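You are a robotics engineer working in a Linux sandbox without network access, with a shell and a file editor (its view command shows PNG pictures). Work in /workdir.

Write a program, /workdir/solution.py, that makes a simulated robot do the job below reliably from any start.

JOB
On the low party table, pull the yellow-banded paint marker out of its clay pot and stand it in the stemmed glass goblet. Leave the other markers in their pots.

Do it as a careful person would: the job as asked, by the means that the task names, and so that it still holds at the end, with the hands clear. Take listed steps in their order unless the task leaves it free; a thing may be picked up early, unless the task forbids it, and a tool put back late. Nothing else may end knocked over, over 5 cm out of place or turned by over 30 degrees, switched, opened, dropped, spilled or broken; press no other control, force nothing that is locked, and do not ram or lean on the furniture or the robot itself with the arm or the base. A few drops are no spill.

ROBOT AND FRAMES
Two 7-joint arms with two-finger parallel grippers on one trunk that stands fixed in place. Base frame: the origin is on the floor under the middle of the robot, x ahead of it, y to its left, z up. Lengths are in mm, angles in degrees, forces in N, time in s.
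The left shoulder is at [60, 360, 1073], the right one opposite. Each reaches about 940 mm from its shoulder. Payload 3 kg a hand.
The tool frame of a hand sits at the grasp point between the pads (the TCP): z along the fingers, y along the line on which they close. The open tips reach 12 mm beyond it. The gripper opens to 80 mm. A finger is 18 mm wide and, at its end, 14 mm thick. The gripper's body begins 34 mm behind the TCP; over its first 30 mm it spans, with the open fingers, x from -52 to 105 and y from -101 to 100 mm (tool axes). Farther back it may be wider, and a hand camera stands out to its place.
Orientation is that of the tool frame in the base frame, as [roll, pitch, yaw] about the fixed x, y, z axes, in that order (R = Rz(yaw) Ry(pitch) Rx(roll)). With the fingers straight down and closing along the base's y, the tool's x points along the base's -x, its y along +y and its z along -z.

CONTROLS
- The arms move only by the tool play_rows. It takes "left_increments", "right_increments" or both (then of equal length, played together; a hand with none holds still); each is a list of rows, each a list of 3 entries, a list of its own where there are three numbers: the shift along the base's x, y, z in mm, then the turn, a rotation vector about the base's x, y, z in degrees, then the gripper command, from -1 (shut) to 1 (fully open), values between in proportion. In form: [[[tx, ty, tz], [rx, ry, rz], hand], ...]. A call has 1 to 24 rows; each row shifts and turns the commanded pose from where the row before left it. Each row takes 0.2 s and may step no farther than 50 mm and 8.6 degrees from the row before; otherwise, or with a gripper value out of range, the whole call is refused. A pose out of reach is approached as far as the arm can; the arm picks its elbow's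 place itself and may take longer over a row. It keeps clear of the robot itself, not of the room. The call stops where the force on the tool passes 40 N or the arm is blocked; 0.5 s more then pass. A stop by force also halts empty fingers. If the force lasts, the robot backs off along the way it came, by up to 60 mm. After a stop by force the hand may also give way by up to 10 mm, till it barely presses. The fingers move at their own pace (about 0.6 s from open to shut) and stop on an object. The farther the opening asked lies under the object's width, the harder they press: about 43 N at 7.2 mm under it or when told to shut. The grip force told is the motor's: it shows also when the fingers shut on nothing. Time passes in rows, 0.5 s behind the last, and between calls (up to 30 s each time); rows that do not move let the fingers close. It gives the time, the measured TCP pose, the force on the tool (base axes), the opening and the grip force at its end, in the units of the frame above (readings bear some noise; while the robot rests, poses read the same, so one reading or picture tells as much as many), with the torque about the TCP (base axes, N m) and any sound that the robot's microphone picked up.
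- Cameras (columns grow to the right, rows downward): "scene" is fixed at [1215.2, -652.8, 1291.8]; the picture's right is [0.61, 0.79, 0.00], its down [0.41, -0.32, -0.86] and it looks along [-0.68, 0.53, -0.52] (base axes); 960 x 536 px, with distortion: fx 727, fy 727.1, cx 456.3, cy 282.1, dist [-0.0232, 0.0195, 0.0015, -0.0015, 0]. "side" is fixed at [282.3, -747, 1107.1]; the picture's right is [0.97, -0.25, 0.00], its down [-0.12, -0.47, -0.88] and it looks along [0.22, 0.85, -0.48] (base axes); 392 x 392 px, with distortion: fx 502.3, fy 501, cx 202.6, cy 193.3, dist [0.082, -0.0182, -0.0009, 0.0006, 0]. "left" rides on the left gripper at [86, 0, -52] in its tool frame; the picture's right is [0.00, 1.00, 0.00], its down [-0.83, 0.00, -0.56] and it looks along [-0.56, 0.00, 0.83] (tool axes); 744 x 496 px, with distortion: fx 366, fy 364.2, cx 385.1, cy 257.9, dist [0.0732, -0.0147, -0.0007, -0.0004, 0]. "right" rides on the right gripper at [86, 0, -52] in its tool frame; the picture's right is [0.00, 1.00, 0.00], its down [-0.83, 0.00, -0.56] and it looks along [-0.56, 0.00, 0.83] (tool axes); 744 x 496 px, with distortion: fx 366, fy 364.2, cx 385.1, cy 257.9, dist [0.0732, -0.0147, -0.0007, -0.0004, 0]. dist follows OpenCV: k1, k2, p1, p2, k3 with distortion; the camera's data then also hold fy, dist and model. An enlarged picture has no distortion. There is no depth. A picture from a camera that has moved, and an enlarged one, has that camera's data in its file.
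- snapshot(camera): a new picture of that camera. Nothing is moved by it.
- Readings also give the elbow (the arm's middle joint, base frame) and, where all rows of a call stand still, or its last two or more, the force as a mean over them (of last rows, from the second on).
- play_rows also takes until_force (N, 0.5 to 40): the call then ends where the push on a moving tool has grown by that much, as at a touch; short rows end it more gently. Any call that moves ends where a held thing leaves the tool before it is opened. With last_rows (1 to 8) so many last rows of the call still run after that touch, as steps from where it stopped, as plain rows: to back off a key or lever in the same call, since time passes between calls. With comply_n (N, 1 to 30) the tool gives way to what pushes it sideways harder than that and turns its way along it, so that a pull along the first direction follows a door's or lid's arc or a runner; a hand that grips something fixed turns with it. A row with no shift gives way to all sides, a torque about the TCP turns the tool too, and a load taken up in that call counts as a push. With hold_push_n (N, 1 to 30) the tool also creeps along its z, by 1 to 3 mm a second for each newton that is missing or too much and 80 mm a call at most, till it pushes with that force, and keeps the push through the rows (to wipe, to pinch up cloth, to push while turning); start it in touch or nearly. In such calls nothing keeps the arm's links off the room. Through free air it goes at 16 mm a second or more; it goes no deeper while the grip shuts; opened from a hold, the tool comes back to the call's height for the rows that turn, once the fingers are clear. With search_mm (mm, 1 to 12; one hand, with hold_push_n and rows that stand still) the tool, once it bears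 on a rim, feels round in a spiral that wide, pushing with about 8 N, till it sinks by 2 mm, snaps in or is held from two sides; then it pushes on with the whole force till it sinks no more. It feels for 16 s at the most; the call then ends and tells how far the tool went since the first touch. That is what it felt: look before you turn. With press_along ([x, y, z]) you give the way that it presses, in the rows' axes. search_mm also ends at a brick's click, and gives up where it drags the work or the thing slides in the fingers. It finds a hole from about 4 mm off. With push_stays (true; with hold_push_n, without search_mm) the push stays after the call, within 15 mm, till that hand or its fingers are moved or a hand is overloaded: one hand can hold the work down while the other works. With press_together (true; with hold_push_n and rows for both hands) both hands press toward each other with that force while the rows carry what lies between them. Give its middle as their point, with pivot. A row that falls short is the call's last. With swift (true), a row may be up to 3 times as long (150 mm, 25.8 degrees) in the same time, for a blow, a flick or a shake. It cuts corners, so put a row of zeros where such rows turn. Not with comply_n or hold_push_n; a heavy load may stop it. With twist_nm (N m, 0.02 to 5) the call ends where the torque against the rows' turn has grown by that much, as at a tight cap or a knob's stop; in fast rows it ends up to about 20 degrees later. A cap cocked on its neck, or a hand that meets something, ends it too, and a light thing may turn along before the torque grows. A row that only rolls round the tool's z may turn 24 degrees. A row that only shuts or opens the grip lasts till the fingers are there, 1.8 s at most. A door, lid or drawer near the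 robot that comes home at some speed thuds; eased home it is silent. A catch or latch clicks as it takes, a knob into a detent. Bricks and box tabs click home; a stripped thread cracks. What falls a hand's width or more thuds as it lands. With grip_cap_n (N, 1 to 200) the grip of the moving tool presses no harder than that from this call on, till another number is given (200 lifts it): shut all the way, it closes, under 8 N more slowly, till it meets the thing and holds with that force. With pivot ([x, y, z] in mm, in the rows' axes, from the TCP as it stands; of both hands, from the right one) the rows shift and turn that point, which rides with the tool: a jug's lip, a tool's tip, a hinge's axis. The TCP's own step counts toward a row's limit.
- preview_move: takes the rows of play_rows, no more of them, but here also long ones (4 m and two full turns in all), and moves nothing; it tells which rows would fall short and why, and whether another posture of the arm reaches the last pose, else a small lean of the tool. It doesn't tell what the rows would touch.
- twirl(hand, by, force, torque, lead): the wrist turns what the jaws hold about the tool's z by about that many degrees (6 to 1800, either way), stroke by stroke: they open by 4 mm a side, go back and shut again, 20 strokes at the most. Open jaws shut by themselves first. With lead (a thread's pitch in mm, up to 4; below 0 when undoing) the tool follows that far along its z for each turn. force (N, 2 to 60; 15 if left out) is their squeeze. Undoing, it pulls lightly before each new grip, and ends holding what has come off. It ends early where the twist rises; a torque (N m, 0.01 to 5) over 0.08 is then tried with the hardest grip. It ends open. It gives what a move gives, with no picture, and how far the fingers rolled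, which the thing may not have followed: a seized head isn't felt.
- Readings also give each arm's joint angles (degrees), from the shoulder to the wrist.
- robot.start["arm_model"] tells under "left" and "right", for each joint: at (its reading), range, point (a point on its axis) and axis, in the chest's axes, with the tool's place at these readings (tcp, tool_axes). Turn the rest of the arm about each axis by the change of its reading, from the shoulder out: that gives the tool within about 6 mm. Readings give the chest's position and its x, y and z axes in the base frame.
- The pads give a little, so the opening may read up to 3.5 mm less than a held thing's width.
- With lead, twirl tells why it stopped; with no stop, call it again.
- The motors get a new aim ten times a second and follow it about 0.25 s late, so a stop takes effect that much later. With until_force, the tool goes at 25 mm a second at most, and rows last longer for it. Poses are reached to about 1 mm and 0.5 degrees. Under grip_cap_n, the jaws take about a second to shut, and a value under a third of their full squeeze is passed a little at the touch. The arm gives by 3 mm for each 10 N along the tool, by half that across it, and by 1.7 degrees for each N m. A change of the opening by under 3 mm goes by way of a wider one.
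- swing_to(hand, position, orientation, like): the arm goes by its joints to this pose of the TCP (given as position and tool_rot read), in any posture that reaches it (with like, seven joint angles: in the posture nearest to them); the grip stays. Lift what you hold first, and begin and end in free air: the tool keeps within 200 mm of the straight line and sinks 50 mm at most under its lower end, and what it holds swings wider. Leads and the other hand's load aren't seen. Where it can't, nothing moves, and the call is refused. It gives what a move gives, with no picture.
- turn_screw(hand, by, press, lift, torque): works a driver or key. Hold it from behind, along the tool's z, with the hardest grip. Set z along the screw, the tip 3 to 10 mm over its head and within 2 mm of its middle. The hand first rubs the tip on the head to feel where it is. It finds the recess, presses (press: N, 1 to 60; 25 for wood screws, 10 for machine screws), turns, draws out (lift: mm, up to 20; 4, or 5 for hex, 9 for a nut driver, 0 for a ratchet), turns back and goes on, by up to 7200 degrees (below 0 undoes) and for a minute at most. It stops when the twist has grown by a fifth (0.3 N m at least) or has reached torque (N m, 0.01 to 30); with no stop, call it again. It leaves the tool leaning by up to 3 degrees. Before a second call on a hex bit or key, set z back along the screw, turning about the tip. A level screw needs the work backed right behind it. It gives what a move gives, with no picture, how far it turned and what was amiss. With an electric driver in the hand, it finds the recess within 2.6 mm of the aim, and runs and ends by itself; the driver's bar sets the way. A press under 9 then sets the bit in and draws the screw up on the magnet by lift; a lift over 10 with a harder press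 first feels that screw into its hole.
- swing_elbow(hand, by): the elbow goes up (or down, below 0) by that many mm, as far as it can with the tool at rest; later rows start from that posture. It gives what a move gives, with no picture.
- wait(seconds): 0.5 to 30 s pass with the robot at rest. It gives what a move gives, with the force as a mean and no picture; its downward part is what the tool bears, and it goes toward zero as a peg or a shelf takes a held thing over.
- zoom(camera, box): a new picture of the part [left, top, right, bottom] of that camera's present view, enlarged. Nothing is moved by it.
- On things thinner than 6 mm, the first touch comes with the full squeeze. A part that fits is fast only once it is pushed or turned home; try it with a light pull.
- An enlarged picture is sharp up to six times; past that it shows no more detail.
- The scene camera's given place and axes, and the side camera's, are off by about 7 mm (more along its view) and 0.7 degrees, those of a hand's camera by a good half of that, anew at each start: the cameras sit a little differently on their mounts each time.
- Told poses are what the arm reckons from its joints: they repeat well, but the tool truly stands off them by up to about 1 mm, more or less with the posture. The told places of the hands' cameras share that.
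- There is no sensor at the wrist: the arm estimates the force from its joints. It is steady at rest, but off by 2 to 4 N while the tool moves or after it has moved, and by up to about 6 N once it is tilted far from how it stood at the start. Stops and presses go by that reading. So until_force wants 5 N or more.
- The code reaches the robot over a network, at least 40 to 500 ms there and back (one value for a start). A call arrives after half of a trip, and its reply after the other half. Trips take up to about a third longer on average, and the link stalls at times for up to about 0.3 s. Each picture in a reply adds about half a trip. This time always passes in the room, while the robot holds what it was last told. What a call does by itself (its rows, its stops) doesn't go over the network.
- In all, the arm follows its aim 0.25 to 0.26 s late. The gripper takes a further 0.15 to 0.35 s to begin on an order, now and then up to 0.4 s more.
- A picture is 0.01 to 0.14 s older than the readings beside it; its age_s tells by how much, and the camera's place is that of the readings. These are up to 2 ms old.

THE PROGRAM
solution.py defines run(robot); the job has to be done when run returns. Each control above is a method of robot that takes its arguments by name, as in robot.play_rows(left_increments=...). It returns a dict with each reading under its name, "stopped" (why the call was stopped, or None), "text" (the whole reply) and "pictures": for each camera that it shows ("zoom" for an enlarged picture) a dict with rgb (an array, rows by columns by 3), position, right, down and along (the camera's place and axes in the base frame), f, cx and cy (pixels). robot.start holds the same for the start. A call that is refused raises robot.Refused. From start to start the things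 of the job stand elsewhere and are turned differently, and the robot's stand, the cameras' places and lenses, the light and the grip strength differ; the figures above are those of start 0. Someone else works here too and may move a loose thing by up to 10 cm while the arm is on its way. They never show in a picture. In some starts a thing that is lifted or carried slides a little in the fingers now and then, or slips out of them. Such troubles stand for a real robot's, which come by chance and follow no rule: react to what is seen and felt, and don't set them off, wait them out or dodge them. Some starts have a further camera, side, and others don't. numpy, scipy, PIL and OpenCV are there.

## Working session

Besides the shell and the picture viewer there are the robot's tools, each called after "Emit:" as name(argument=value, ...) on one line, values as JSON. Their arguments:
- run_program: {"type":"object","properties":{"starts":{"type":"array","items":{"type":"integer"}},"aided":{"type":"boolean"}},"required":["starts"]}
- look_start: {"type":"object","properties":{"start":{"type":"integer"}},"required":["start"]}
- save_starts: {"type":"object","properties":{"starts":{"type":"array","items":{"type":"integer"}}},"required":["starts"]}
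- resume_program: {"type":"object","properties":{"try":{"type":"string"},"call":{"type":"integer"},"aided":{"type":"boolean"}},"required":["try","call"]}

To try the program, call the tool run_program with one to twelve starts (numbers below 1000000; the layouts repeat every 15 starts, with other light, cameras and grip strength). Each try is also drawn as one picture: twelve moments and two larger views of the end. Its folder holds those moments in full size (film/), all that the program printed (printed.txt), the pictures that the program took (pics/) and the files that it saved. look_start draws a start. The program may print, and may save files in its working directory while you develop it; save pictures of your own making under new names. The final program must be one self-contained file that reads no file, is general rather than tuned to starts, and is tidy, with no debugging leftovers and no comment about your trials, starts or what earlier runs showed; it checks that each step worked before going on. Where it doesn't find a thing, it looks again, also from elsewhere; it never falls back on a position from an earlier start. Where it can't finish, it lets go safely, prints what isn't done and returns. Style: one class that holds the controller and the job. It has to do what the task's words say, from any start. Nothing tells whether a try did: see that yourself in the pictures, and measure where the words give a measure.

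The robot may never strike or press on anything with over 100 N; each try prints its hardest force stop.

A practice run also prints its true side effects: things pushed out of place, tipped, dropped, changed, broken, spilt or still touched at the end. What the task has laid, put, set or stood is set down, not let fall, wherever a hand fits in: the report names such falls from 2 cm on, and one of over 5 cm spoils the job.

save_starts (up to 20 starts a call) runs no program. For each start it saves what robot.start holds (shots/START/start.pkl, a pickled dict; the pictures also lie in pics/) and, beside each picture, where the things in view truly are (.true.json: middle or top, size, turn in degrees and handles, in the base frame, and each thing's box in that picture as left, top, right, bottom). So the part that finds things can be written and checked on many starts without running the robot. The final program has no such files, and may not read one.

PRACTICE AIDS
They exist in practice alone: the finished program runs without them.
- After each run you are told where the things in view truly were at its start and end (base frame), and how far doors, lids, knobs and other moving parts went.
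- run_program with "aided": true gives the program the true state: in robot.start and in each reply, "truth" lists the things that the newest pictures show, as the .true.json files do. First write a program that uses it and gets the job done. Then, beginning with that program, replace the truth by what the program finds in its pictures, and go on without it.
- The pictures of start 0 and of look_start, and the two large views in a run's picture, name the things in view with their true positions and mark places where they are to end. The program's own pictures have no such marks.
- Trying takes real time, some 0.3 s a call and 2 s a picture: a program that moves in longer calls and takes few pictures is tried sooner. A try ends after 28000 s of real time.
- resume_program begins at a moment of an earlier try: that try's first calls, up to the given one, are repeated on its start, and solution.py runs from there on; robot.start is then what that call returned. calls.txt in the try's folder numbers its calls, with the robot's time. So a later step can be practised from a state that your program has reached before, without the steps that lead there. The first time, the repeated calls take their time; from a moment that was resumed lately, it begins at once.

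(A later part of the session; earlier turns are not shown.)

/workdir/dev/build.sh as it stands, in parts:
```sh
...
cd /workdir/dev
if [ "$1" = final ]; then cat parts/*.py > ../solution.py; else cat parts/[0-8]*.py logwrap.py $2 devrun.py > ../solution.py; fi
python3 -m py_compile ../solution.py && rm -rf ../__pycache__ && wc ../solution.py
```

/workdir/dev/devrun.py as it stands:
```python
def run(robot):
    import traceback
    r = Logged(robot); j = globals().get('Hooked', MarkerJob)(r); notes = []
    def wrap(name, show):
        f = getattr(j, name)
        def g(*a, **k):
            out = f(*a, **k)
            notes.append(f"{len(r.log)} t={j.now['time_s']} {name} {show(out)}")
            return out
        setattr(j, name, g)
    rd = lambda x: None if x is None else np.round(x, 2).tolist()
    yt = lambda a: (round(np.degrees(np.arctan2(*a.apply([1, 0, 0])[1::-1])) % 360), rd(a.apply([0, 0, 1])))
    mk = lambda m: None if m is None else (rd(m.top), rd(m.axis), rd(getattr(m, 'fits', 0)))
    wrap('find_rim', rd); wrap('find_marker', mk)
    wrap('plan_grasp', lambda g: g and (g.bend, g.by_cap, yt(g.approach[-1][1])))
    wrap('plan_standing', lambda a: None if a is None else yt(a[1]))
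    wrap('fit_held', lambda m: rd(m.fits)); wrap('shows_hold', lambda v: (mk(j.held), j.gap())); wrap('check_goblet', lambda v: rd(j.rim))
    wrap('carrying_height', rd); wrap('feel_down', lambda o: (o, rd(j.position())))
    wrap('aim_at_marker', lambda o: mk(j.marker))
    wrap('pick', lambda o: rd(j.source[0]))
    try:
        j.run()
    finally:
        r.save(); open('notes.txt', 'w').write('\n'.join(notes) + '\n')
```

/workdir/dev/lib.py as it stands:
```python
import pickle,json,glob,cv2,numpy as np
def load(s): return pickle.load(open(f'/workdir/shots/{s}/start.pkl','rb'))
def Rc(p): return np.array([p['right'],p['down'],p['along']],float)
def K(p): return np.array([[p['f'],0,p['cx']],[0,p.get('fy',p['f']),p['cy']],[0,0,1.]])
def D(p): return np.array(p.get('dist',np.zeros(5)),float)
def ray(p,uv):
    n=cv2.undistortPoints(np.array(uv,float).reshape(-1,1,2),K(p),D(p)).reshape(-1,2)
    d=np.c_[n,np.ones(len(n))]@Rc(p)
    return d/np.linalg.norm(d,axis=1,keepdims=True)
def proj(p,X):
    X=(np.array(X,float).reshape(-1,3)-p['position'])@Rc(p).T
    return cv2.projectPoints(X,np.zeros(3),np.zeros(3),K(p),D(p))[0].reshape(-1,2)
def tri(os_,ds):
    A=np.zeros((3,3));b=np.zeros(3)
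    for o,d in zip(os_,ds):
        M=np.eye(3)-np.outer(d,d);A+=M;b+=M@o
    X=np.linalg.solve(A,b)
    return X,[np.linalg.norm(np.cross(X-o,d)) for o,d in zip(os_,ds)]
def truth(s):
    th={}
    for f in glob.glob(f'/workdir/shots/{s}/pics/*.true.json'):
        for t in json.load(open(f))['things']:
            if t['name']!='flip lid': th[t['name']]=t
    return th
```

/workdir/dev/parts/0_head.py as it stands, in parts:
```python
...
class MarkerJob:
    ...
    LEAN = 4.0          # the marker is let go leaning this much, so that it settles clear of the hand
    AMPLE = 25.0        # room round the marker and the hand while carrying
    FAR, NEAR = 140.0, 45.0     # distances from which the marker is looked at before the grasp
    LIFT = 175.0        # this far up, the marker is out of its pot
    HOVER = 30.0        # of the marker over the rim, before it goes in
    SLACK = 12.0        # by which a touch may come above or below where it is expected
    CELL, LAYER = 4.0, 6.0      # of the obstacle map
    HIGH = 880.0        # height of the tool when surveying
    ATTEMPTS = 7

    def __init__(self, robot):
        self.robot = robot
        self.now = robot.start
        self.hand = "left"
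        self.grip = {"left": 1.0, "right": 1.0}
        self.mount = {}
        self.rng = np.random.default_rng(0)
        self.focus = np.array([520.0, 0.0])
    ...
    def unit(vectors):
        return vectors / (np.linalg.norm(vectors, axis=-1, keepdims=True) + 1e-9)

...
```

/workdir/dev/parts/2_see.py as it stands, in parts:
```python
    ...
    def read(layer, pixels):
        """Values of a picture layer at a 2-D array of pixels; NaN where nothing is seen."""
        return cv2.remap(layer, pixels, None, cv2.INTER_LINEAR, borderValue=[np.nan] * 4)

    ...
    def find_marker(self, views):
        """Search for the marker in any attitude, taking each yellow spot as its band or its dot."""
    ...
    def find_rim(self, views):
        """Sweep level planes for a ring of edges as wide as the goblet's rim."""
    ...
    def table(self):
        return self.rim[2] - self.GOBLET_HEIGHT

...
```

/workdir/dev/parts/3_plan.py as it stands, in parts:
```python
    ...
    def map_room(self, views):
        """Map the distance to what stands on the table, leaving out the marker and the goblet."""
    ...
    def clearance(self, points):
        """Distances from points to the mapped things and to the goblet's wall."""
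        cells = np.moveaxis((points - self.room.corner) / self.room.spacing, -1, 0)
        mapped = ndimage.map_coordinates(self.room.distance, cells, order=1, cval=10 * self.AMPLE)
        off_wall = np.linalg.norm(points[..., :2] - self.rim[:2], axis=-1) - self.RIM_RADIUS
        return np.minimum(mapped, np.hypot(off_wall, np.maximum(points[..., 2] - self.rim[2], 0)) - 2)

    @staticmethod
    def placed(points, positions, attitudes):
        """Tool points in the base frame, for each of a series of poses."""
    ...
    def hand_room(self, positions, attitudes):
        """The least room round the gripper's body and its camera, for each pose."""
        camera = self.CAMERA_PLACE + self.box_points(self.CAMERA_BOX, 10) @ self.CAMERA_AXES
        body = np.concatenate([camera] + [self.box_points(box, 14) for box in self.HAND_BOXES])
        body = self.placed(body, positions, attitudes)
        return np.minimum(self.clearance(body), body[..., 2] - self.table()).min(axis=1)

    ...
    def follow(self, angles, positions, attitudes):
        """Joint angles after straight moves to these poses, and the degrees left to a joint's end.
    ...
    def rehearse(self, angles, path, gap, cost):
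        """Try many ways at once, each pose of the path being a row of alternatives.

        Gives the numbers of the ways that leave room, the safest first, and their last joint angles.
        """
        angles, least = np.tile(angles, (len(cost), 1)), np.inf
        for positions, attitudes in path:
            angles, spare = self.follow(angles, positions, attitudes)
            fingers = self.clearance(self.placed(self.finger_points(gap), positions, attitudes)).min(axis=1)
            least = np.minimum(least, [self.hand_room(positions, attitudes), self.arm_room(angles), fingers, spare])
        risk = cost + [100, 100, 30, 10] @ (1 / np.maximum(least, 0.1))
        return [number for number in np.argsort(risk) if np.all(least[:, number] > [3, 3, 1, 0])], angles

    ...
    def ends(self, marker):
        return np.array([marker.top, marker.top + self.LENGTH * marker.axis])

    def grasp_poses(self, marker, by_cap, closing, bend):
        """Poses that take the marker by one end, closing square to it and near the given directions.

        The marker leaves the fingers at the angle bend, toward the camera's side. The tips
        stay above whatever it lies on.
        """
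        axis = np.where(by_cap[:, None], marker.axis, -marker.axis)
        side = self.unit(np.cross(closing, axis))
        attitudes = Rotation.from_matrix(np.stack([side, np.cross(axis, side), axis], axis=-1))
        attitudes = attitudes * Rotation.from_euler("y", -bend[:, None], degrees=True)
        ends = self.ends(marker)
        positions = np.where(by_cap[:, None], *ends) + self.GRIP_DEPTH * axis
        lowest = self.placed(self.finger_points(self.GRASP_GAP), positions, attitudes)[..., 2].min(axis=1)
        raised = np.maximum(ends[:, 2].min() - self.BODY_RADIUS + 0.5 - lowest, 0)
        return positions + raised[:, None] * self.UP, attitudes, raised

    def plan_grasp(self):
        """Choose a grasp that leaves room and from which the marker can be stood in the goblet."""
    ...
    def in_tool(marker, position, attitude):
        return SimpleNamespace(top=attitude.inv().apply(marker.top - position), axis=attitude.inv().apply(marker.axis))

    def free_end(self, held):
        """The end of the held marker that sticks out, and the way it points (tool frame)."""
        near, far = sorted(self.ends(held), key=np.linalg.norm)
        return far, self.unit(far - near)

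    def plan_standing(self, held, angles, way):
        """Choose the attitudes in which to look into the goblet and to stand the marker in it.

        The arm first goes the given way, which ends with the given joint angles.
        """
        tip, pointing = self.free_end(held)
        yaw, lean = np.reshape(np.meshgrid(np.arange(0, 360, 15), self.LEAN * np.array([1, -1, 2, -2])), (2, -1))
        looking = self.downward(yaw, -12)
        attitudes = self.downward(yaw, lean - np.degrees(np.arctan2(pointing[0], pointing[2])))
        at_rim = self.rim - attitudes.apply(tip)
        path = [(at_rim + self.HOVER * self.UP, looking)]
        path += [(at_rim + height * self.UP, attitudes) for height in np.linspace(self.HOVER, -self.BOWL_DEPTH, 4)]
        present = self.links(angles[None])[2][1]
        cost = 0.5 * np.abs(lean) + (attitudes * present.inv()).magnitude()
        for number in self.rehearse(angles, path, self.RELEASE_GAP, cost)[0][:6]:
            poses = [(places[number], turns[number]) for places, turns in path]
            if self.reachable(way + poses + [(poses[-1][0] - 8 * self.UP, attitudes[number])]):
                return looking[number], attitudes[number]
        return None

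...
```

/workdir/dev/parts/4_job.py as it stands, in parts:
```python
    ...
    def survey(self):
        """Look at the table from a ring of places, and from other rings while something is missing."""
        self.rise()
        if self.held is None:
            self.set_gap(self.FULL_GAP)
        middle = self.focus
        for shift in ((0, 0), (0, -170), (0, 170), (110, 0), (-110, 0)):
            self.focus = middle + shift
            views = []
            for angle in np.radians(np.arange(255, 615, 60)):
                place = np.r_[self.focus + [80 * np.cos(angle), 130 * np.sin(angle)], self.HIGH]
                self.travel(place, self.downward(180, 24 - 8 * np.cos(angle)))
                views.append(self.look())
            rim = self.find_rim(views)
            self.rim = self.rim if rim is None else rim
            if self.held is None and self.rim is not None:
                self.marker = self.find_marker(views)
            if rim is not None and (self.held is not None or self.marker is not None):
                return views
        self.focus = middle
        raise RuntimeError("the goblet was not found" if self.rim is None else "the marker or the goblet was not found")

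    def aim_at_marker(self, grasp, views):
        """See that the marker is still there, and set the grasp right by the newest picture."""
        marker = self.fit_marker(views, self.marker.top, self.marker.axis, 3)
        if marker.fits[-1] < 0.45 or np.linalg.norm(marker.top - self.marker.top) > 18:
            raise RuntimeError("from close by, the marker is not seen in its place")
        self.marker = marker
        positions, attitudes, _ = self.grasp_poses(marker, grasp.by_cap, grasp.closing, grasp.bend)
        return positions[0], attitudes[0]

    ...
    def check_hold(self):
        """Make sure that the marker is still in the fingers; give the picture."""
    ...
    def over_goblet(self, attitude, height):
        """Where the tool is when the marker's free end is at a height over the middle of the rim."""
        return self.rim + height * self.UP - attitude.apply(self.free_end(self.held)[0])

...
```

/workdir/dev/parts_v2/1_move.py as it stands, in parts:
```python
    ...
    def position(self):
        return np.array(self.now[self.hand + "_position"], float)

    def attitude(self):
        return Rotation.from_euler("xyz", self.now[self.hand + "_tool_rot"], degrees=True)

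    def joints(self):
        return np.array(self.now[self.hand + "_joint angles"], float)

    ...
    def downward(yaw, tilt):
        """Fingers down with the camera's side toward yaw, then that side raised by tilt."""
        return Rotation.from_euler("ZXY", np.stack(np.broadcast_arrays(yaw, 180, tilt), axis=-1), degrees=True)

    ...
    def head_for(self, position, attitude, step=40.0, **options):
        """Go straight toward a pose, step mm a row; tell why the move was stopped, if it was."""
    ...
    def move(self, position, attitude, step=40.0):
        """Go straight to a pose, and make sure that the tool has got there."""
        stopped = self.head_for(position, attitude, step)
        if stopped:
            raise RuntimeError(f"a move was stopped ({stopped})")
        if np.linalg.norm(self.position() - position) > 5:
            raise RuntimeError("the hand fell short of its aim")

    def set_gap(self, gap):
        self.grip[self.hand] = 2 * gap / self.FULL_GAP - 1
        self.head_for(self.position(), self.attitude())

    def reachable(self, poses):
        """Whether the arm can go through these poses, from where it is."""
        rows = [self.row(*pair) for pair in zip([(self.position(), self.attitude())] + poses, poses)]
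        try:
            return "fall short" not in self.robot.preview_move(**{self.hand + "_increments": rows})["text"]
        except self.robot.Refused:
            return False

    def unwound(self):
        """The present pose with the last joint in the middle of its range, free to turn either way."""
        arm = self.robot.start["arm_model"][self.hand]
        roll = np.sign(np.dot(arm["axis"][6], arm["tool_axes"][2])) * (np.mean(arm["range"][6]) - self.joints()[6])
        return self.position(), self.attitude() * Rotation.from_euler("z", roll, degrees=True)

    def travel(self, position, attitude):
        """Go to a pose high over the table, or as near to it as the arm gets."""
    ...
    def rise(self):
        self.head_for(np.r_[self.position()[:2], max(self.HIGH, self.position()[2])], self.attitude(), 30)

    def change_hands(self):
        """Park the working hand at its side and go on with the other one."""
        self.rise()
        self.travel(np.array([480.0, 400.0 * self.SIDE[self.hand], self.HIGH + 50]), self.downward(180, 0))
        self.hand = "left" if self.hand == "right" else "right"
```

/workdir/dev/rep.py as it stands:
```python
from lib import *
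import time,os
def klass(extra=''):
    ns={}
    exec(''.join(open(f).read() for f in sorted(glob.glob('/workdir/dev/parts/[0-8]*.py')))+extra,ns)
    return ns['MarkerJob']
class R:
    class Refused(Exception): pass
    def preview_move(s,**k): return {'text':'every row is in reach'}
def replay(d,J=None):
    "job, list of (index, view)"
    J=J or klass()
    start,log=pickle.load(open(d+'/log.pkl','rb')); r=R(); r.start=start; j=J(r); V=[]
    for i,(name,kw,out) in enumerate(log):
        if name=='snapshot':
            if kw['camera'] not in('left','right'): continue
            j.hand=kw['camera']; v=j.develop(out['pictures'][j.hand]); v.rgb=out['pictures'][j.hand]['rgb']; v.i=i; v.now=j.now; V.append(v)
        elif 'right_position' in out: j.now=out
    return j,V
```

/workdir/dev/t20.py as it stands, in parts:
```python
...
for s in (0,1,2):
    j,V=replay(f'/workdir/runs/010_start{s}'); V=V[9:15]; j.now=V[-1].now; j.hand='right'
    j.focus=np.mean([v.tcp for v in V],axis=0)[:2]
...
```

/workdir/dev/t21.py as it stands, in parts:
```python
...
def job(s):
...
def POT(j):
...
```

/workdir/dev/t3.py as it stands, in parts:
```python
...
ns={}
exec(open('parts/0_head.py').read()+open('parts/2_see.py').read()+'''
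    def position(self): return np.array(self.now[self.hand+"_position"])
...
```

```bash
cd /workdir/dev; cat > t23.py <<'EOF'
from rep import *
import rep,sys
src=''.join(open(f).read() for f in sorted(glob.glob('/workdir/dev/parts/[0-8]*.py')))
src=src.replace("        return [number for number in np.argsort(risk)","""        print(len(cost),'ok by term',(least>np.array([3,3,1,0])[:,None]).sum(axis=1),end=' ')
        for n in np.argsort(risk)[:4]:
            a=path[-1][1][n]; print(round(np.degrees(np.arctan2(*a.apply([1, 0, 0])[1::-1])) % 360), round(np.degrees(np.arccos(-a.apply([0, 0, 1])[2]))), least[:,n].round(), cost[n].round(1), risk[n].round(1), end=' | ')
        print()
        return [number for number in np.argsort(risk)""")
ns={}; exec(src,ns)
for d in sys.argv[1:]:
    j,W=replay('/workdir/runs/'+d,ns['MarkerJob'])
    for V,h in((W[9:15],'right'),(W[15:21],'left')):
        j.hand=h; j.now=V[-1].now; j.focus=np.mean([v.tcp for v in V],axis=0)[:2]; j.rim=j.find_rim(V); j.marker=j.find_marker(V); j.map_room(V); print(d,h,j.marker.top.round(),j.marker.axis.round(2)); print(j.plan_grasp() is not None)
EOF
python3 t23.py 013_start1 013_start2 | cut -c1-260; python3 - <<'EOF'
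import pickle,numpy as np
for s in (1,2):
  _,log=pickle.load(open(f'/workdir/runs/013_start{s}/log.pkl','rb'))
  print([(i,o['text'][:200]) for i,(n,k,o) in enumerate(log) if n=='preview_move' and 'every' not in o['text']][:4])
EOF
```

```text
013_start1 right [245. -47. 404.] [ 0.54 -0.84 -0.  ]
6 ok by term [6 6 0 6] 303 40 [12. 59.  0. 14.] 15.2 325.8 | 303 35 [10. 47.  0. 15.] 15.9 328.4 | 303 45 [ 9. 71.  0. 13.] 15.1 329.0 | 303 30 [ 8. 36.  0. 16.] 17.3 332.6 | 
False
013_start1 left [245. -48. 405.] [ 0.54 -0.84 -0.02]
10 ok by term [10  0  0  5] 300 17 [ 15. -51.   0.  11.] 25.6 1333.1 | 301 13 [ 14. -52.   0.  12.] 29.7 1337.6 | 303 14 [  8. -57.   0.   9.] 25.2 1339.3 | 303 9 [  8. -28.   0.  10.] 29.2 1343.4 | 
False
013_start2 right [287. 158. 404.] [ 0.44 -0.9   0.03]
11 ok by term [ 7  6 11  8] 118 13 [27. 30. 50. 10.] 44.6 53.3 | 119 17 [ 7. 15. 46.  5.] 40.6 63.3 | 116 8 [12.  8. 51. 11.] 44.1 66.4 | 296 42 [  5. 193.   3.   0.] 15.9 147.0 | 
96 ok by term [25 85  0  0] 90 72 [  1. 193.   1.   0.] 5.5 309.3 | 105 72 [  1. 162.   1.   0.] 5.4 309.3 | 120 72 [  1. 144.   1.   0.] 5.4 309.3 | 75 72 [  1. 193.   1.   0.] 5.6 309.4 | 
96 ok by term [26 82 48  0] 90 67 [  3. 193.   2.   0.] 5.5 162.7 | 75 67 [  3. 184.   2.   0.] 5.6 162.8 | 60 67 [  3. 193.   2.   0.] 5.7 162.9 | 45 67 [  3. 193.   2.   0.] 5.9 163.1 | 
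96 ok by term [26 85 48  0] 105 72 [  1. 180.   1.   0.] 5.4 288.1 | 120 72 [  1. 157.   1.   0.] 5.4 288.2 | 75 72 [  1. 193.   1.   0.] 5.5 288.2 | 60 72 [  1. 193.   1.   0.] 5.7 288.3 | 
False
013_start2 left [284. 155. 404.] [ 0.44 -0.9   0.  ]
3 ok by term [1 0 2 3] 116 10 [ 13. -50.   0.  15.] 44.3 1185.8 | 116 20 [  0. -39.   3.  15.] 37.0 2047.5 | 116 15 [  0. -37.   2.  15.] 40.3 2058.9 | 
False
[]
[]
```

```bash
cd /workdir/dev; cat > t24.py <<'EOF'
from t21 import *
s=int(sys.argv[1]); rng=np.random.default_rng(s); j=job(s); n=0; ok=0
while n<45:
    c=np.r_[j.rim[:2]+[-130,-80]+rng.normal(0,110,2),j.table()+6.4]; a=rng.uniform(0,6.283); ax=np.array([np.cos(a),np.sin(a),0])
    pts=c+np.linspace(-68,68,18)[:,None]*ax+[0,0,6]
    if j.clearance(pts).min()<3 or np.linalg.norm(pts[:,:2]-j.rim[:2],axis=1).min()<40 or np.linalg.norm(c[:2]-POT(j))<60 or c[0]<240 or c[1]<POT(j)[1]-90: continue
    n+=1; j.marker=NS(top=c-68*ax,axis=ax); g=j.plan_grasp()
    if g: ok+=1; print(c[:2].round(),round(np.degrees(a)),g.bend,g.by_cap)
print(s,ok,n)
EOF
(python3 t24.py 0 > /tmp/a0 2>&1 &); time python3 t24.py 2; sleep 5; cat /tmp/a0
```

```text
[382.  58.] 170 [50] [False]
[288.  96.] 253 [70] [False]
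[338. -11.] 301 [55] [ True]
[293. -40.] 300 [55] [ True]
[465.  16.] 346 [45] [ True]
[277.  71.] 19 [50] [ True]
[345. -93.] 318 [50] [ True]
[384.   6.] 186 [50] [False]
[243. -16.] 79 [55] [False]
[ 401. -164.] 165 [55] [False]
[ 409. -165.] 266 [55] [False]
[351. -69.] 116 [55] [False]
[ 387. -103.] 188 [55] [False]
[ 376. -132.] 85 [50] [ True]
[ 366. -238.] 330 [45] [ True]
[302.  23.] 170 [50] [False]
[452.   2.] 168 [50] [False]
2 17 45
[ 392. -199.] 84 [55] [ True]
[339.  45.] 335 [50] [ True]
[295.  81.] 176 [55] [False]
[351.  11.] 210 [50] [False]
[ 269. -165.] 142 [55] [False]
[373.  38.] 187 [50] [False]
[309.  50.] 354 [55] [ True]
[359.  78.] 182 [55] [False]
[341.  75.] 24 [55] [ True]
0 9 45
real	0m24.436s
user	0m22.427s
sys	0m1.617s
```

```bash
cd /workdir/dev; python3 - <<'EOF'
p='parts/1_move.py'; s=open(p).read()
s=s.replace("self.travel(np.array([480.0, 400.0 * self.SIDE[self.hand], self.HIGH + 50]), self.downward(180, 0))",
"self.travel(self.PARK * [1, self.SIDE[self.hand], 1], self.downward(180, 0))")
open(p,'w').write(s)
p='parts/0_head.py'; s=open(p).read()
s=s.replace("    ATTEMPTS = 7\n","""    PARK = np.array([480.0, 600.0, 980.0])      # of the idle left hand; the right one's is opposite
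    FOCUS_RANGE = ((420, -180), (640, 180))     # of a survey's middle: in reach, and clear of the idle hand
    ATTEMPTS = 7
""")
open(p,'w').write(s)
p='parts/4_job.py'; s=open(p).read()
s=s.replace("self.focus = middle + shift\n","self.focus = np.clip(middle + shift, *self.FOCUS_RANGE)\n")
open(p,'w').write(s)
EOF
cat > hook_lay.py <<'EOF'


class Hooked(MarkerJob):
    "development only: lets the marker topple once on a free part of the table"
    dropped = False
    def carry(self, looking, attitude):
        if not self.dropped:
            self.dropped = True
            p = self.position()
            x, y, yaw = {(0, 0): (322, 49, 354), (0, 1): (319, 140, 182), (1, 0): (344, -20, 301)}[int(p[0] > 485), int(p[1] > -75)]
            self.move(np.r_[p[:2], 830], self.attitude(), 30)
            self.travel(np.r_[x + 60, y, 830], self.downward(yaw, 0))
            self.head_for(np.r_[x, y, 690], self.downward(yaw, 0), 25)
            self.head_for(np.r_[x, y, 520], self.downward(yaw, 0), 15)
            print('test drop at', self.position().round())
            self.set_gap(22); self.set_gap(0)
            self.rise()
            self.check_hold()
        super().carry(looking, attitude)
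EOF
./build.sh dev hook_lay.py
```

```text
  872  5340 47117 ../solution.py
```

Emit:
run_program(starts=[0,1,2])

```text
start 0: the program ran to its end; ended at 238 s after 186 calls; force stops 0; side effects: none; picture: runs/014_start0/film.png
truly, at the start (base frame, mm): yellow-banded paint marker middle [461.0, -115.0, 474.0], turned 89.0 degrees; glass goblet middle [587.0, 28.0, 490.0], turned -29.0 degrees; flip lid middle [473.0, 207.0, 548.0], turned to -0.0 degrees (shut 0.0, open 150.0); flip lid middle [525.0, 253.0, 548.0], turned to -0.0 degrees (shut 0.0, open 150.0); flip lid middle [490.0, 239.0, 548.0], turned to -0.0 degrees (shut 0.0, open 150.0); flip lid middle [437.0, 211.0, 548.0], turned to -0.0 degrees (shut 0.0, open 150.0); flip lid middle [524.0, 291.0, 548.0], turned to -0.0 degrees (shut 0.0, open 150.0); flip lid middle [457.0, 268.0, 548.0], turned to -0.0 degrees (shut 0.0, open 150.0); flip lid middle [429.0, 247.0, 548.0], turned to -0.0 degrees (shut 0.0, open 150.0); flip lid middle [483.0, 294.0, 548.0], turned to -0.0 degrees (shut 0.0, open 150.0); flip lid middle [400.0, 205.0, 548.0], turned to -0.0 degrees (shut 0.0, open 150.0); flip lid middle [551.0, 319.0, 548.0], turned to -0.0 degrees (shut 0.0, open 150.0); flip lid middle [510.0, 330.0, 548.0], turned to -0.0 degrees (shut 0.0, open 150.0); flip lid middle [386.0, 235.0, 548.0], turned to -0.0 degrees (shut 0.0, open 150.0); flip lid middle [398.0, 267.0, 548.0], turned to -0.0 degrees (shut 0.0, open 150.0); flip lid middle [442.0, 313.0, 548.0], turned to -0.0 degrees (shut 0.0, open 150.0)
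truly, at the end (base frame, mm): yellow-banded paint marker middle [322.0, 117.0, 405.0], turned -113.0 degrees; glass goblet middle [587.0, 28.0, 490.0], turned -29.0 degrees; carnation posy middle [408.0, 593.0, 603.0], turned 90.0 degrees
truly, parts that move: flip lid turns from 0 (shut) to 150 (open) degrees: -0 at the start, -0 to -0 on the way, -0 at the end; flip lid turns from 0 (shut) to 150 (open) degrees: -0 at the start, -0 to -0 on the way, -0 at the end; flip lid turns from 0 (shut) to 150 (open) degrees: -0 at the start, -0 to -0 on the way, -0 at the end; flip lid turns from 0 (shut) to 150 (open) degrees: -0 at the start, -0 to -0 on the way, -0 at the end; flip lid turns from 0 (shut) to 150 (open) degrees: -0 at the start, -0 to -0 on the way, -0 at the end; flip lid turns from 0 (shut) to 150 (open) degrees: -0 at the start, -0 to -0 on the way, -0 at the end; flip lid turns from 0 (shut) to 150 (open) degrees: -0 at the start, -0 to -0 on the way, -0 at the end; flip lid turns from 0 (shut) to 150 (open) degrees: -0 at the start, -0 to -0 on the way, -0 at the end
test drop at [322.  49. 520.]
Setback: the marker has slipped out of the fingers.
Setback: no grasp was found that leaves room and is in reach.
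Setback: no grasp was found that leaves room and is in reach.
Setback: no grasp was found that leaves room and is in reach.
Setback: no grasp was found that leaves room and is in reach.
Setback: no grasp was found that leaves room and is in reach.
Setback: no grasp was found that leaves room and is in reach.
Not done: the yellow-banded marker was not seen to stand in the goblet.

start 1: the program ran to its end; ended at 245 s after 191 calls; force stops 0; side effects: none; picture: runs/014_start1/film.png
truly, at the start (base frame, mm): yellow-banded paint marker middle [461.0, -65.0, 474.0], turned 89.0 degrees; glass goblet middle [574.0, 104.0, 490.0], turned -96.0 degrees; flip lid middle [473.0, 257.0, 548.0], turned to -0.0 degrees (shut 0.0, open 150.0); flip lid middle [490.0, 289.0, 548.0], turned to -0.0 degrees (shut 0.0, open 150.0); flip lid middle [525.0, 303.0, 548.0], turned to -0.0 degrees (shut 0.0, open 150.0); flip lid middle [437.0, 261.0, 548.0], turned to -0.0 degrees (shut 0.0, open 150.0); flip lid middle [400.0, 255.0, 548.0], turned to -0.0 degrees (shut 0.0, open 150.0); flip lid middle [524.0, 341.0, 548.0], turned to -0.0 degrees (shut 0.0, open 150.0); flip lid middle [428.0, 297.0, 548.0], turned to -0.0 degrees (shut 0.0, open 150.0); flip lid middle [457.0, 318.0, 548.0], turned to -0.0 degrees (shut 0.0, open 150.0); flip lid middle [483.0, 344.0, 548.0], turned to -0.0 degrees (shut 0.0, open 150.0); flip lid middle [386.0, 286.0, 548.0], turned to -0.0 degrees (shut 0.0, open 150.0); flip lid middle [551.0, 369.0, 548.0], turned to -0.0 degrees (shut 0.0, open 150.0); flip lid middle [398.0, 318.0, 548.0], turned to -0.0 degrees (shut 0.0, open 150.0); flip lid middle [510.0, 380.0, 548.0], turned to -0.0 degrees (shut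 0.0, open 150.0); flip lid middle [442.0, 363.0, 548.0], turned to -0.0 degrees (shut 0.0, open 150.0)
truly, at the end (base frame, mm): yellow-banded paint marker middle [322.0, 155.0, 405.0], turned -92.0 degrees; glass goblet middle [574.0, 104.0, 490.0], turned -96.0 degrees; carnation posy middle [407.0, 643.0, 603.0], turned 90.0 degrees; flip lid middle [442.0, 491.0, 548.0], turned to -0.0 degrees (shut 0.0, open 150.0); flip lid middle [475.0, 484.0, 548.0], turned to -0.0 degrees (shut 0.0, open 150.0)
truly, parts that move: flip lid turns from 0 (shut) to 150 (open) degrees: -0 at the start, -0 to -0 on the way, -0 at the end; flip lid turns from 0 (shut) to 150 (open) degrees: -0 at the start, -0 to -0 on the way, -0 at the end; flip lid turns from 0 (shut) to 150 (open) degrees: -0 at the start, -0 to -0 on the way, -0 at the end; flip lid turns from 0 (shut) to 150 (open) degrees: -0 at the start, -0 to -0 on the way, -0 at the end; flip lid turns from 0 (shut) to 150 (open) degrees: -0 at the start, -0 to -0 on the way, -0 at the end; flip lid turns from 0 (shut) to 150 (open) degrees: -0 at the start, -0 to -0 on the way, -0 at the end; flip lid turns from 0 (shut) to 150 (open) degrees: -0 at the start, -0 to -0 on the way, -0 at the end; flip lid turns from 0 (shut) to 150 (open) degrees: -0 at the start, -0 to -0 on the way, -0 at the end
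test drop at [319. 141. 520.]
Setback: the marker has slipped out of the fingers.
Setback: no grasp was found that leaves room and is in reach.
Setback: no grasp was found that leaves room and is in reach.
Setback: no grasp was found that leaves room and is in reach.
Setback: no grasp was found that leaves room and is in reach.
Setback: no grasp was found that leaves room and is in reach.
Setback: no grasp was found that leaves room and is in reach.
Not done: the yellow-banded marker was not seen to stand in the goblet.

start 2: the program ran to its end; ended at 244 s after 195 calls; force stops 0; side effects: none; picture: runs/014_start2/film.png
truly, at the start (base frame, mm): yellow-banded paint marker middle [511.0, -114.0, 474.0], turned 89.0 degrees; glass goblet middle [621.0, 52.0, 490.0], turned 5.0 degrees; flip lid middle [575.0, 253.0, 548.0], turned to -0.0 degrees (shut 0.0, open 150.0); flip lid middle [540.0, 239.0, 548.0], turned to -0.0 degrees (shut 0.0, open 150.0); flip lid middle [523.0, 207.0, 548.0], turned to -0.0 degrees (shut 0.0, open 150.0); flip lid middle [574.0, 291.0, 548.0], turned to -0.0 degrees (shut 0.0, open 150.0); flip lid middle [507.0, 268.0, 548.0], turned to -0.0 degrees (shut 0.0, open 150.0); flip lid middle [533.0, 294.0, 548.0], turned to -0.0 degrees (shut 0.0, open 150.0); flip lid middle [487.0, 211.0, 548.0], turned to -0.0 degrees (shut 0.0, open 150.0); flip lid middle [479.0, 247.0, 548.0], turned to -0.0 degrees (shut 0.0, open 150.0); flip lid middle [601.0, 319.0, 548.0], turned to -0.0 degrees (shut 0.0, open 150.0); flip lid middle [560.0, 330.0, 548.0], turned to -0.0 degrees (shut 0.0, open 150.0); flip lid middle [492.0, 313.0, 548.0], turned to -0.0 degrees (shut 0.0, open 150.0); flip lid middle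 [450.0, 205.0, 548.0], turned to -0.0 degrees (shut 0.0, open 150.0); flip lid middle [524.0, 342.0, 548.0], turned to -0.0 degrees (shut 0.0, open 150.0); flip lid middle [448.0, 268.0, 548.0], turned to -0.0 degrees (shut 0.0, open 150.0)
truly, at the end (base frame, mm): yellow-banded paint marker middle [286.0, -30.0, 405.0], turned 40.0 degrees; glass goblet middle [621.0, 52.0, 490.0], turned 5.0 degrees; carnation posy middle [457.0, 593.0, 603.0], turned 90.0 degrees
truly, parts that move: flip lid turns from 0 (shut) to 150 (open) degrees: -0 at the start, -0 to -0 on the way, -0 at the end; flip lid turns from 0 (shut) to 150 (open) degrees: -0 at the start, -0 to -0 on the way, -0 at the end; flip lid turns from 0 (shut) to 150 (open) degrees: -0 at the start, -0 to -0 on the way, -0 at the end; flip lid turns from 0 (shut) to 150 (open) degrees: -0 at the start, -0 to -0 on the way, -0 at the end; flip lid turns from 0 (shut) to 150 (open) degrees: -0 at the start, -0 to -0 on the way, -0 at the end; flip lid turns from 0 (shut) to 150 (open) degrees: -0 at the start, -0 to -0 on the way, -0 at the end; flip lid turns from 0 (shut) to 150 (open) degrees: -0 at the start, -0 to -0 on the way, -0 at the end; flip lid turns from 0 (shut) to 150 (open) degrees: -0 at the start, -0 to -0 on the way, -0 at the end
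test drop at [344. -19. 519.]
Setback: the marker has slipped out of the fingers.
Setback: no grasp was found that leaves room and is in reach.
Setback: no grasp was found that leaves room and is in reach.
Setback: no grasp was found that leaves room and is in reach.
Setback: no grasp was found that leaves room and is in reach.
Setback: no grasp was found that leaves room and is in reach.
Setback: no grasp was found that leaves room and is in reach.
Not done: the yellow-banded marker was not seen to stand in the goblet.
```

```bash
cd /workdir/dev; sed -i 's/W\[9:15\],.right.),(W\[15:21\]/W[9:15],"right"),(W[15:21]/' t23.py; python3 t23.py 014_start0 014_start1 014_start2 | cut -c1-200 | awk '{ if ($1==96) {c++; if (c>2) next} else c=0; print}'; python3 - <<'EOF'
import pickle,numpy as np
for s in (0,1,2):
  _,log=pickle.load(open(f'/workdir/runs/014_start{s}/log.pkl','rb'))
  L=[(i,o['text'][:260]) for i,(n,k,o) in enumerate(log) if n=='preview_move' and 'every' not in o['text']]; print(len(L),L[:2])
EOF
```

```text
014_start0 right [261. 146. 404.] [ 0.92 -0.4   0.03]
6 ok by term [6 6 2 6] 337 22 [  8. 104.   2.   6.] 22.4 57.2 | 337 17 [ 5. 92.  1.  7.] 25.6 73.6 | 337 27 [ 10. 110.   0.   6.] 19.8 193.2 | 337 37 [ 15. 193.   0.   3.] 16.6 326.8 | 
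96 ok by term [56 79 48  0] 330 62 [  6. 181.   3.   0.] 5.5 135.4 | 15 62 [  6. 193.   3.   0.] 5.6 135.5 | 345 62 [  6. 155.   3.   0.] 5.5 135.5 | 315 62 [  6. 152.   3.   0.] 5.5 135.5 | 
96 ok by term [34 79 48  0] 345 67 [  3. 193.   2.   0.] 5.5 157.1 | 360 67 [  3. 193.   2.   0.] 5.5 157.1 | 330 67 [  3. 170.   2.   0.] 5.5 157.2 | 15 67 [  3. 193.   2.   0.] 5.6 157.2 | 
False
014_start0 left [261. 144. 402.] [ 0.92 -0.39  0.03]
5 ok by term [5 1 0 0] 337 42 [  6. 193.   0.   0.] 15.9 433.3 | 337 37 [ 12. -57.   0.   0.] 16.5 1424.9 | 337 32 [12. -7.  0.  0.] 17.8 1426.2 | 337 27 [  9. -14.   0.   0.] 19.8 1430.9 | 
False
014_start1 right [388. 153. 406.] [-1.    0.05 -0.02]
7 ok by term [7 7 0 7] 357 36 [ 19. 193.   0.   5.] 31.3 339.0 | 357 31 [ 25. 106.   0.   6.] 32.6 339.2 | 357 41 [ 13. 193.   0.   4.] 30.6 341.2 | 357 26 [24. 89.  0.  6.] 34.6 341.3 | 
False
014_start1 left [387. 151. 403.] [-1.    0.04  0.01]
8 ok by term [8 0 1 0] 358 44 [  9. -39.   3.   0.] 29.8 1152.4 | 358 29 [ 27. -57.   1.   0.] 32.1 1166.6 | 358 14 [ 33. -57.   1.   0.] 40.2 1175.1 | 358 19 [ 36. -57.   1.   0.] 36.8 1186.4 | 
False
014_start2 right [248.  24. 405.] [ 0.64 -0.77  0.01]
7 ok by term [7 7 7 7] 310 35 [ 19. 193.  47.  12.] 16.1 23.2 | 310 30 [ 25. 193.  48.  13.] 17.4 23.3 | 310 25 [ 31. 193.  48.  14.] 19.4 24.5 | 310 40 [ 13. 193.  47.  10.] 15.4 25.0 | 
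96 ok by term [81 76 72  3] 330 47 [ 16. 182.   5.   0.] 5.5 117.9 | 315 47 [ 16. 162.   5.   0.] 5.4 117.9 | 300 47 [ 16. 139.   5.   0.] 5.4 118.0 | 345 47 [ 16. 147.   5.   0.] 5.5 118.1 | 
96 ok by term [74 75 48  1] 330 52 [ 13. 193.   4.   0.] 5.5 120.7 | 315 52 [ 13. 167.   4.   0.] 5.4 120.8 | 345 52 [ 13. 179.   4.   0.] 5.5 120.8 | 300 52 [ 13. 151.   4.   0.] 5.4 120.8 | 
True
014_start2 left [245.  20. 404.] [ 0.64 -0.77  0.  ]
7 ok by term [7 1 1 0] 310 20 [31.  3.  0.  0.] 22.0 453.9 | 310 40 [  9. -57.   1.   0.] 15.2 1147.4 | 310 15 [ 34. -36.   1.   0.] 25.3 1182.6 | 310 30 [ 20. -57.   0.   0.] 17.3 1183.6 | 
False
2 [(65, 'right hand would fall short: row 2, 3, 4, 5, 6, 7, 8, 9, 10, 11 (row 2: the arm would meet the other arm; short by 3.0 mm and 1.0 degrees; another posture of the arm reaches the last pose)'), (66, "right hand would fall short: row 3, 4, 5, 6, 7, 8, 9, 10, 11 (row 3: the arm would meet the robot's body; short by 144.0 mm and 0.0 degrees; another posture of the arm reaches the last pose)")]
7 [(111, 'right hand would fall short: row 2, 3, 4, 5, 6, 7, 8, 9, 10, 11 (row 2: the arm would meet the other arm; short by 82.0 mm and 38.0 degrees; no clear posture reaches the last pose from here; it does with the tool turned by [1.0, 30.0, 0.0] degrees about the ba'), (112, 'right hand would fall short: row 2, 3, 4, 5, 6, 7, 8, 9, 10, 11 (row 2: the arm would meet the other arm; short by 68.0 mm and 32.0 degrees; no clear posture reaches the last pose from here; it does with the tool turned by [-15.0, 22.0, -13.0] degrees about th')]
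11 [(65, 'right hand would fall short: row 2, 3, 4, 5, 6, 7, 8, 9, 10, 11 (row 2: the arm would meet the other arm; short by 15.0 mm and 4.0 degrees; no clear posture reaches the last pose from here; it does with the tool turned by [-16.0, 19.0, -17.0] degrees about the'), (66, "right hand would fall short: row 3, 4, 5, 6, 7, 8, 9, 10, 11 (row 3: the arm would meet the robot's body; short by 212.0 mm and 0.0 degrees; no clear posture reaches the last pose from here; it does with the tool turned by [-16.0, 20.0, -15.0] degrees about th")]
```

```bash
cd /workdir/dev; cp -r parts parts_v3; python3 - <<'EOF'
p='parts/3_plan.py'; s=open(p).read()
old=s[s.index('    def grasp_poses('):s.index('    @staticmethod\n    def in_tool')]
new='''    def grasp_poses(self, closing, bend):
        """Poses that take the marker by its cap, closing square to it and near the given directions.

        The marker leaves the fingers at the angle bend, toward the camera's side.
        """
        axis = np.tile(self.marker.axis, (len(bend), 1))
        side = self.unit(np.cross(closing, axis))
        attitudes = Rotation.from_matrix(np.stack([side, np.cross(axis, side), axis], axis=-1))
        attitudes = attitudes * Rotation.from_euler("y", -bend[:, None], degrees=True)
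        return self.marker.top + self.GRIP_DEPTH * axis, attitudes

    def plan_grasp(self):
        """Choose a grasp that leaves room and from which the marker can be stood in the goblet.

        Sides from which a grasp at this place has gone wrong are the last choice.
        """
        roll, bend = np.mgrid[0:360:10, -20:41:5].reshape(2, -1)
        level = self.unit(np.cross(self.UP, self.marker.axis))
        closing = Rotation.from_rotvec(roll[:, None] * self.marker.axis, degrees=True).apply(level)
        positions, attitudes = self.grasp_poses(closing, bend)
        upward = attitudes.inv().apply(self.UP)
        tilt = np.degrees(np.arccos(np.clip(-upward[:, 2], -1, 1)))
        cost = 0.008 * (bend - 20) ** 2 + 0.005 * tilt ** 2
        for place, side in self.tried:
            if np.linalg.norm(place - self.marker.top) < 20:
                cost += 12 * np.maximum(attitudes.apply([1, 0, 0]) @ side, 0) ** 4
        fit = (tilt < 40) & (np.abs(upward[:, 1]) < 0.4) & (self.hand_room(positions, attitudes) > 3)
        if not fit.any():
            return None
        positions, attitudes, closing, bend = (a[fit] for a in (positions, attitudes, closing, bend))
        way_in = [positions - attitudes.apply([0, 0, distance]) for distance in (self.FAR, 80, 40, 15, 0)]
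        way_out = [positions + height * self.UP for height in (20, 50, 100, self.LIFT)]
        above = way_in[0] * [1, 1, 0] + self.HIGH * self.UP
        path = [(places, attitudes) for places in (above, *way_in, *way_out)]
        start, _ = self.follow(self.joints()[None], *self.unwound())
        numbers, angles = self.rehearse(start, path, self.GRASP_GAP, cost[fit])
        for number in numbers[:25]:
            way = [self.unwound()] + [(places[number], attitudes[number]) for places, _ in path]
            held = self.in_tool(self.marker, positions[number], attitudes[number])
            if self.reachable(way) and self.plan_standing(held, angles[number], way):
                return SimpleNamespace(approach=way[:3], closing=closing[[number]], bend=bend[[number]])
        return None

'''
s=s.replace(old,new)
old=s[s.index('    def free_end('):s.index('    def plan_standing(')]
s=s.replace(old,'')
s=s.replace("        tip, pointing = self.free_end(held)\n","")
s=s.replace("np.arctan2(pointing[0], pointing[2])","np.arctan2(held.axis[0], held.axis[2])")
s=s.replace("at_rim = self.rim - attitudes.apply(tip)","at_rim = self.rim - attitudes.apply(self.ends(held)[1])")
open(p,'w').write(s)
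p='parts/4_job.py'; s=open(p).read()
s=s.replace("positions, attitudes, _ = self.grasp_poses(marker, grasp.by_cap, grasp.closing, grasp.bend)","positions, attitudes = self.grasp_poses(grasp.closing, grasp.bend)")
s=s.replace("attitude.apply(self.free_end(self.held)[0])","attitude.apply(self.ends(self.held)[1])")
s=s.replace("when the marker's free end is","when the marker's foot is")
open(p,'w').write(s)
p='devrun.py'; s=open(p).read()
s=s.replace("(g.bend, g.by_cap, ","(g.bend, ")
open(p,'w').write(s)
EOF
cat > hook_left.py <<'EOF'


class Hooked(MarkerJob):
    "development only: pretends once that the goblet is out of the right hand's reach"
    once = False
    def plan_standing(self, held, angles, way):
        if not self.once and not way:
            self.once = True
            return None
        return super().plan_standing(held, angles, way)
EOF
./build.sh dev hook_left.py; python3 t23.py 014_start2 | cut -c1-200
```

```text
  854  5204 45820 ../solution.py
014_start2 right [248.  24. 405.] [ 0.64 -0.77  0.01]
False
014_start2 left [245.  20. 404.] [ 0.64 -0.77  0.  ]
False
```

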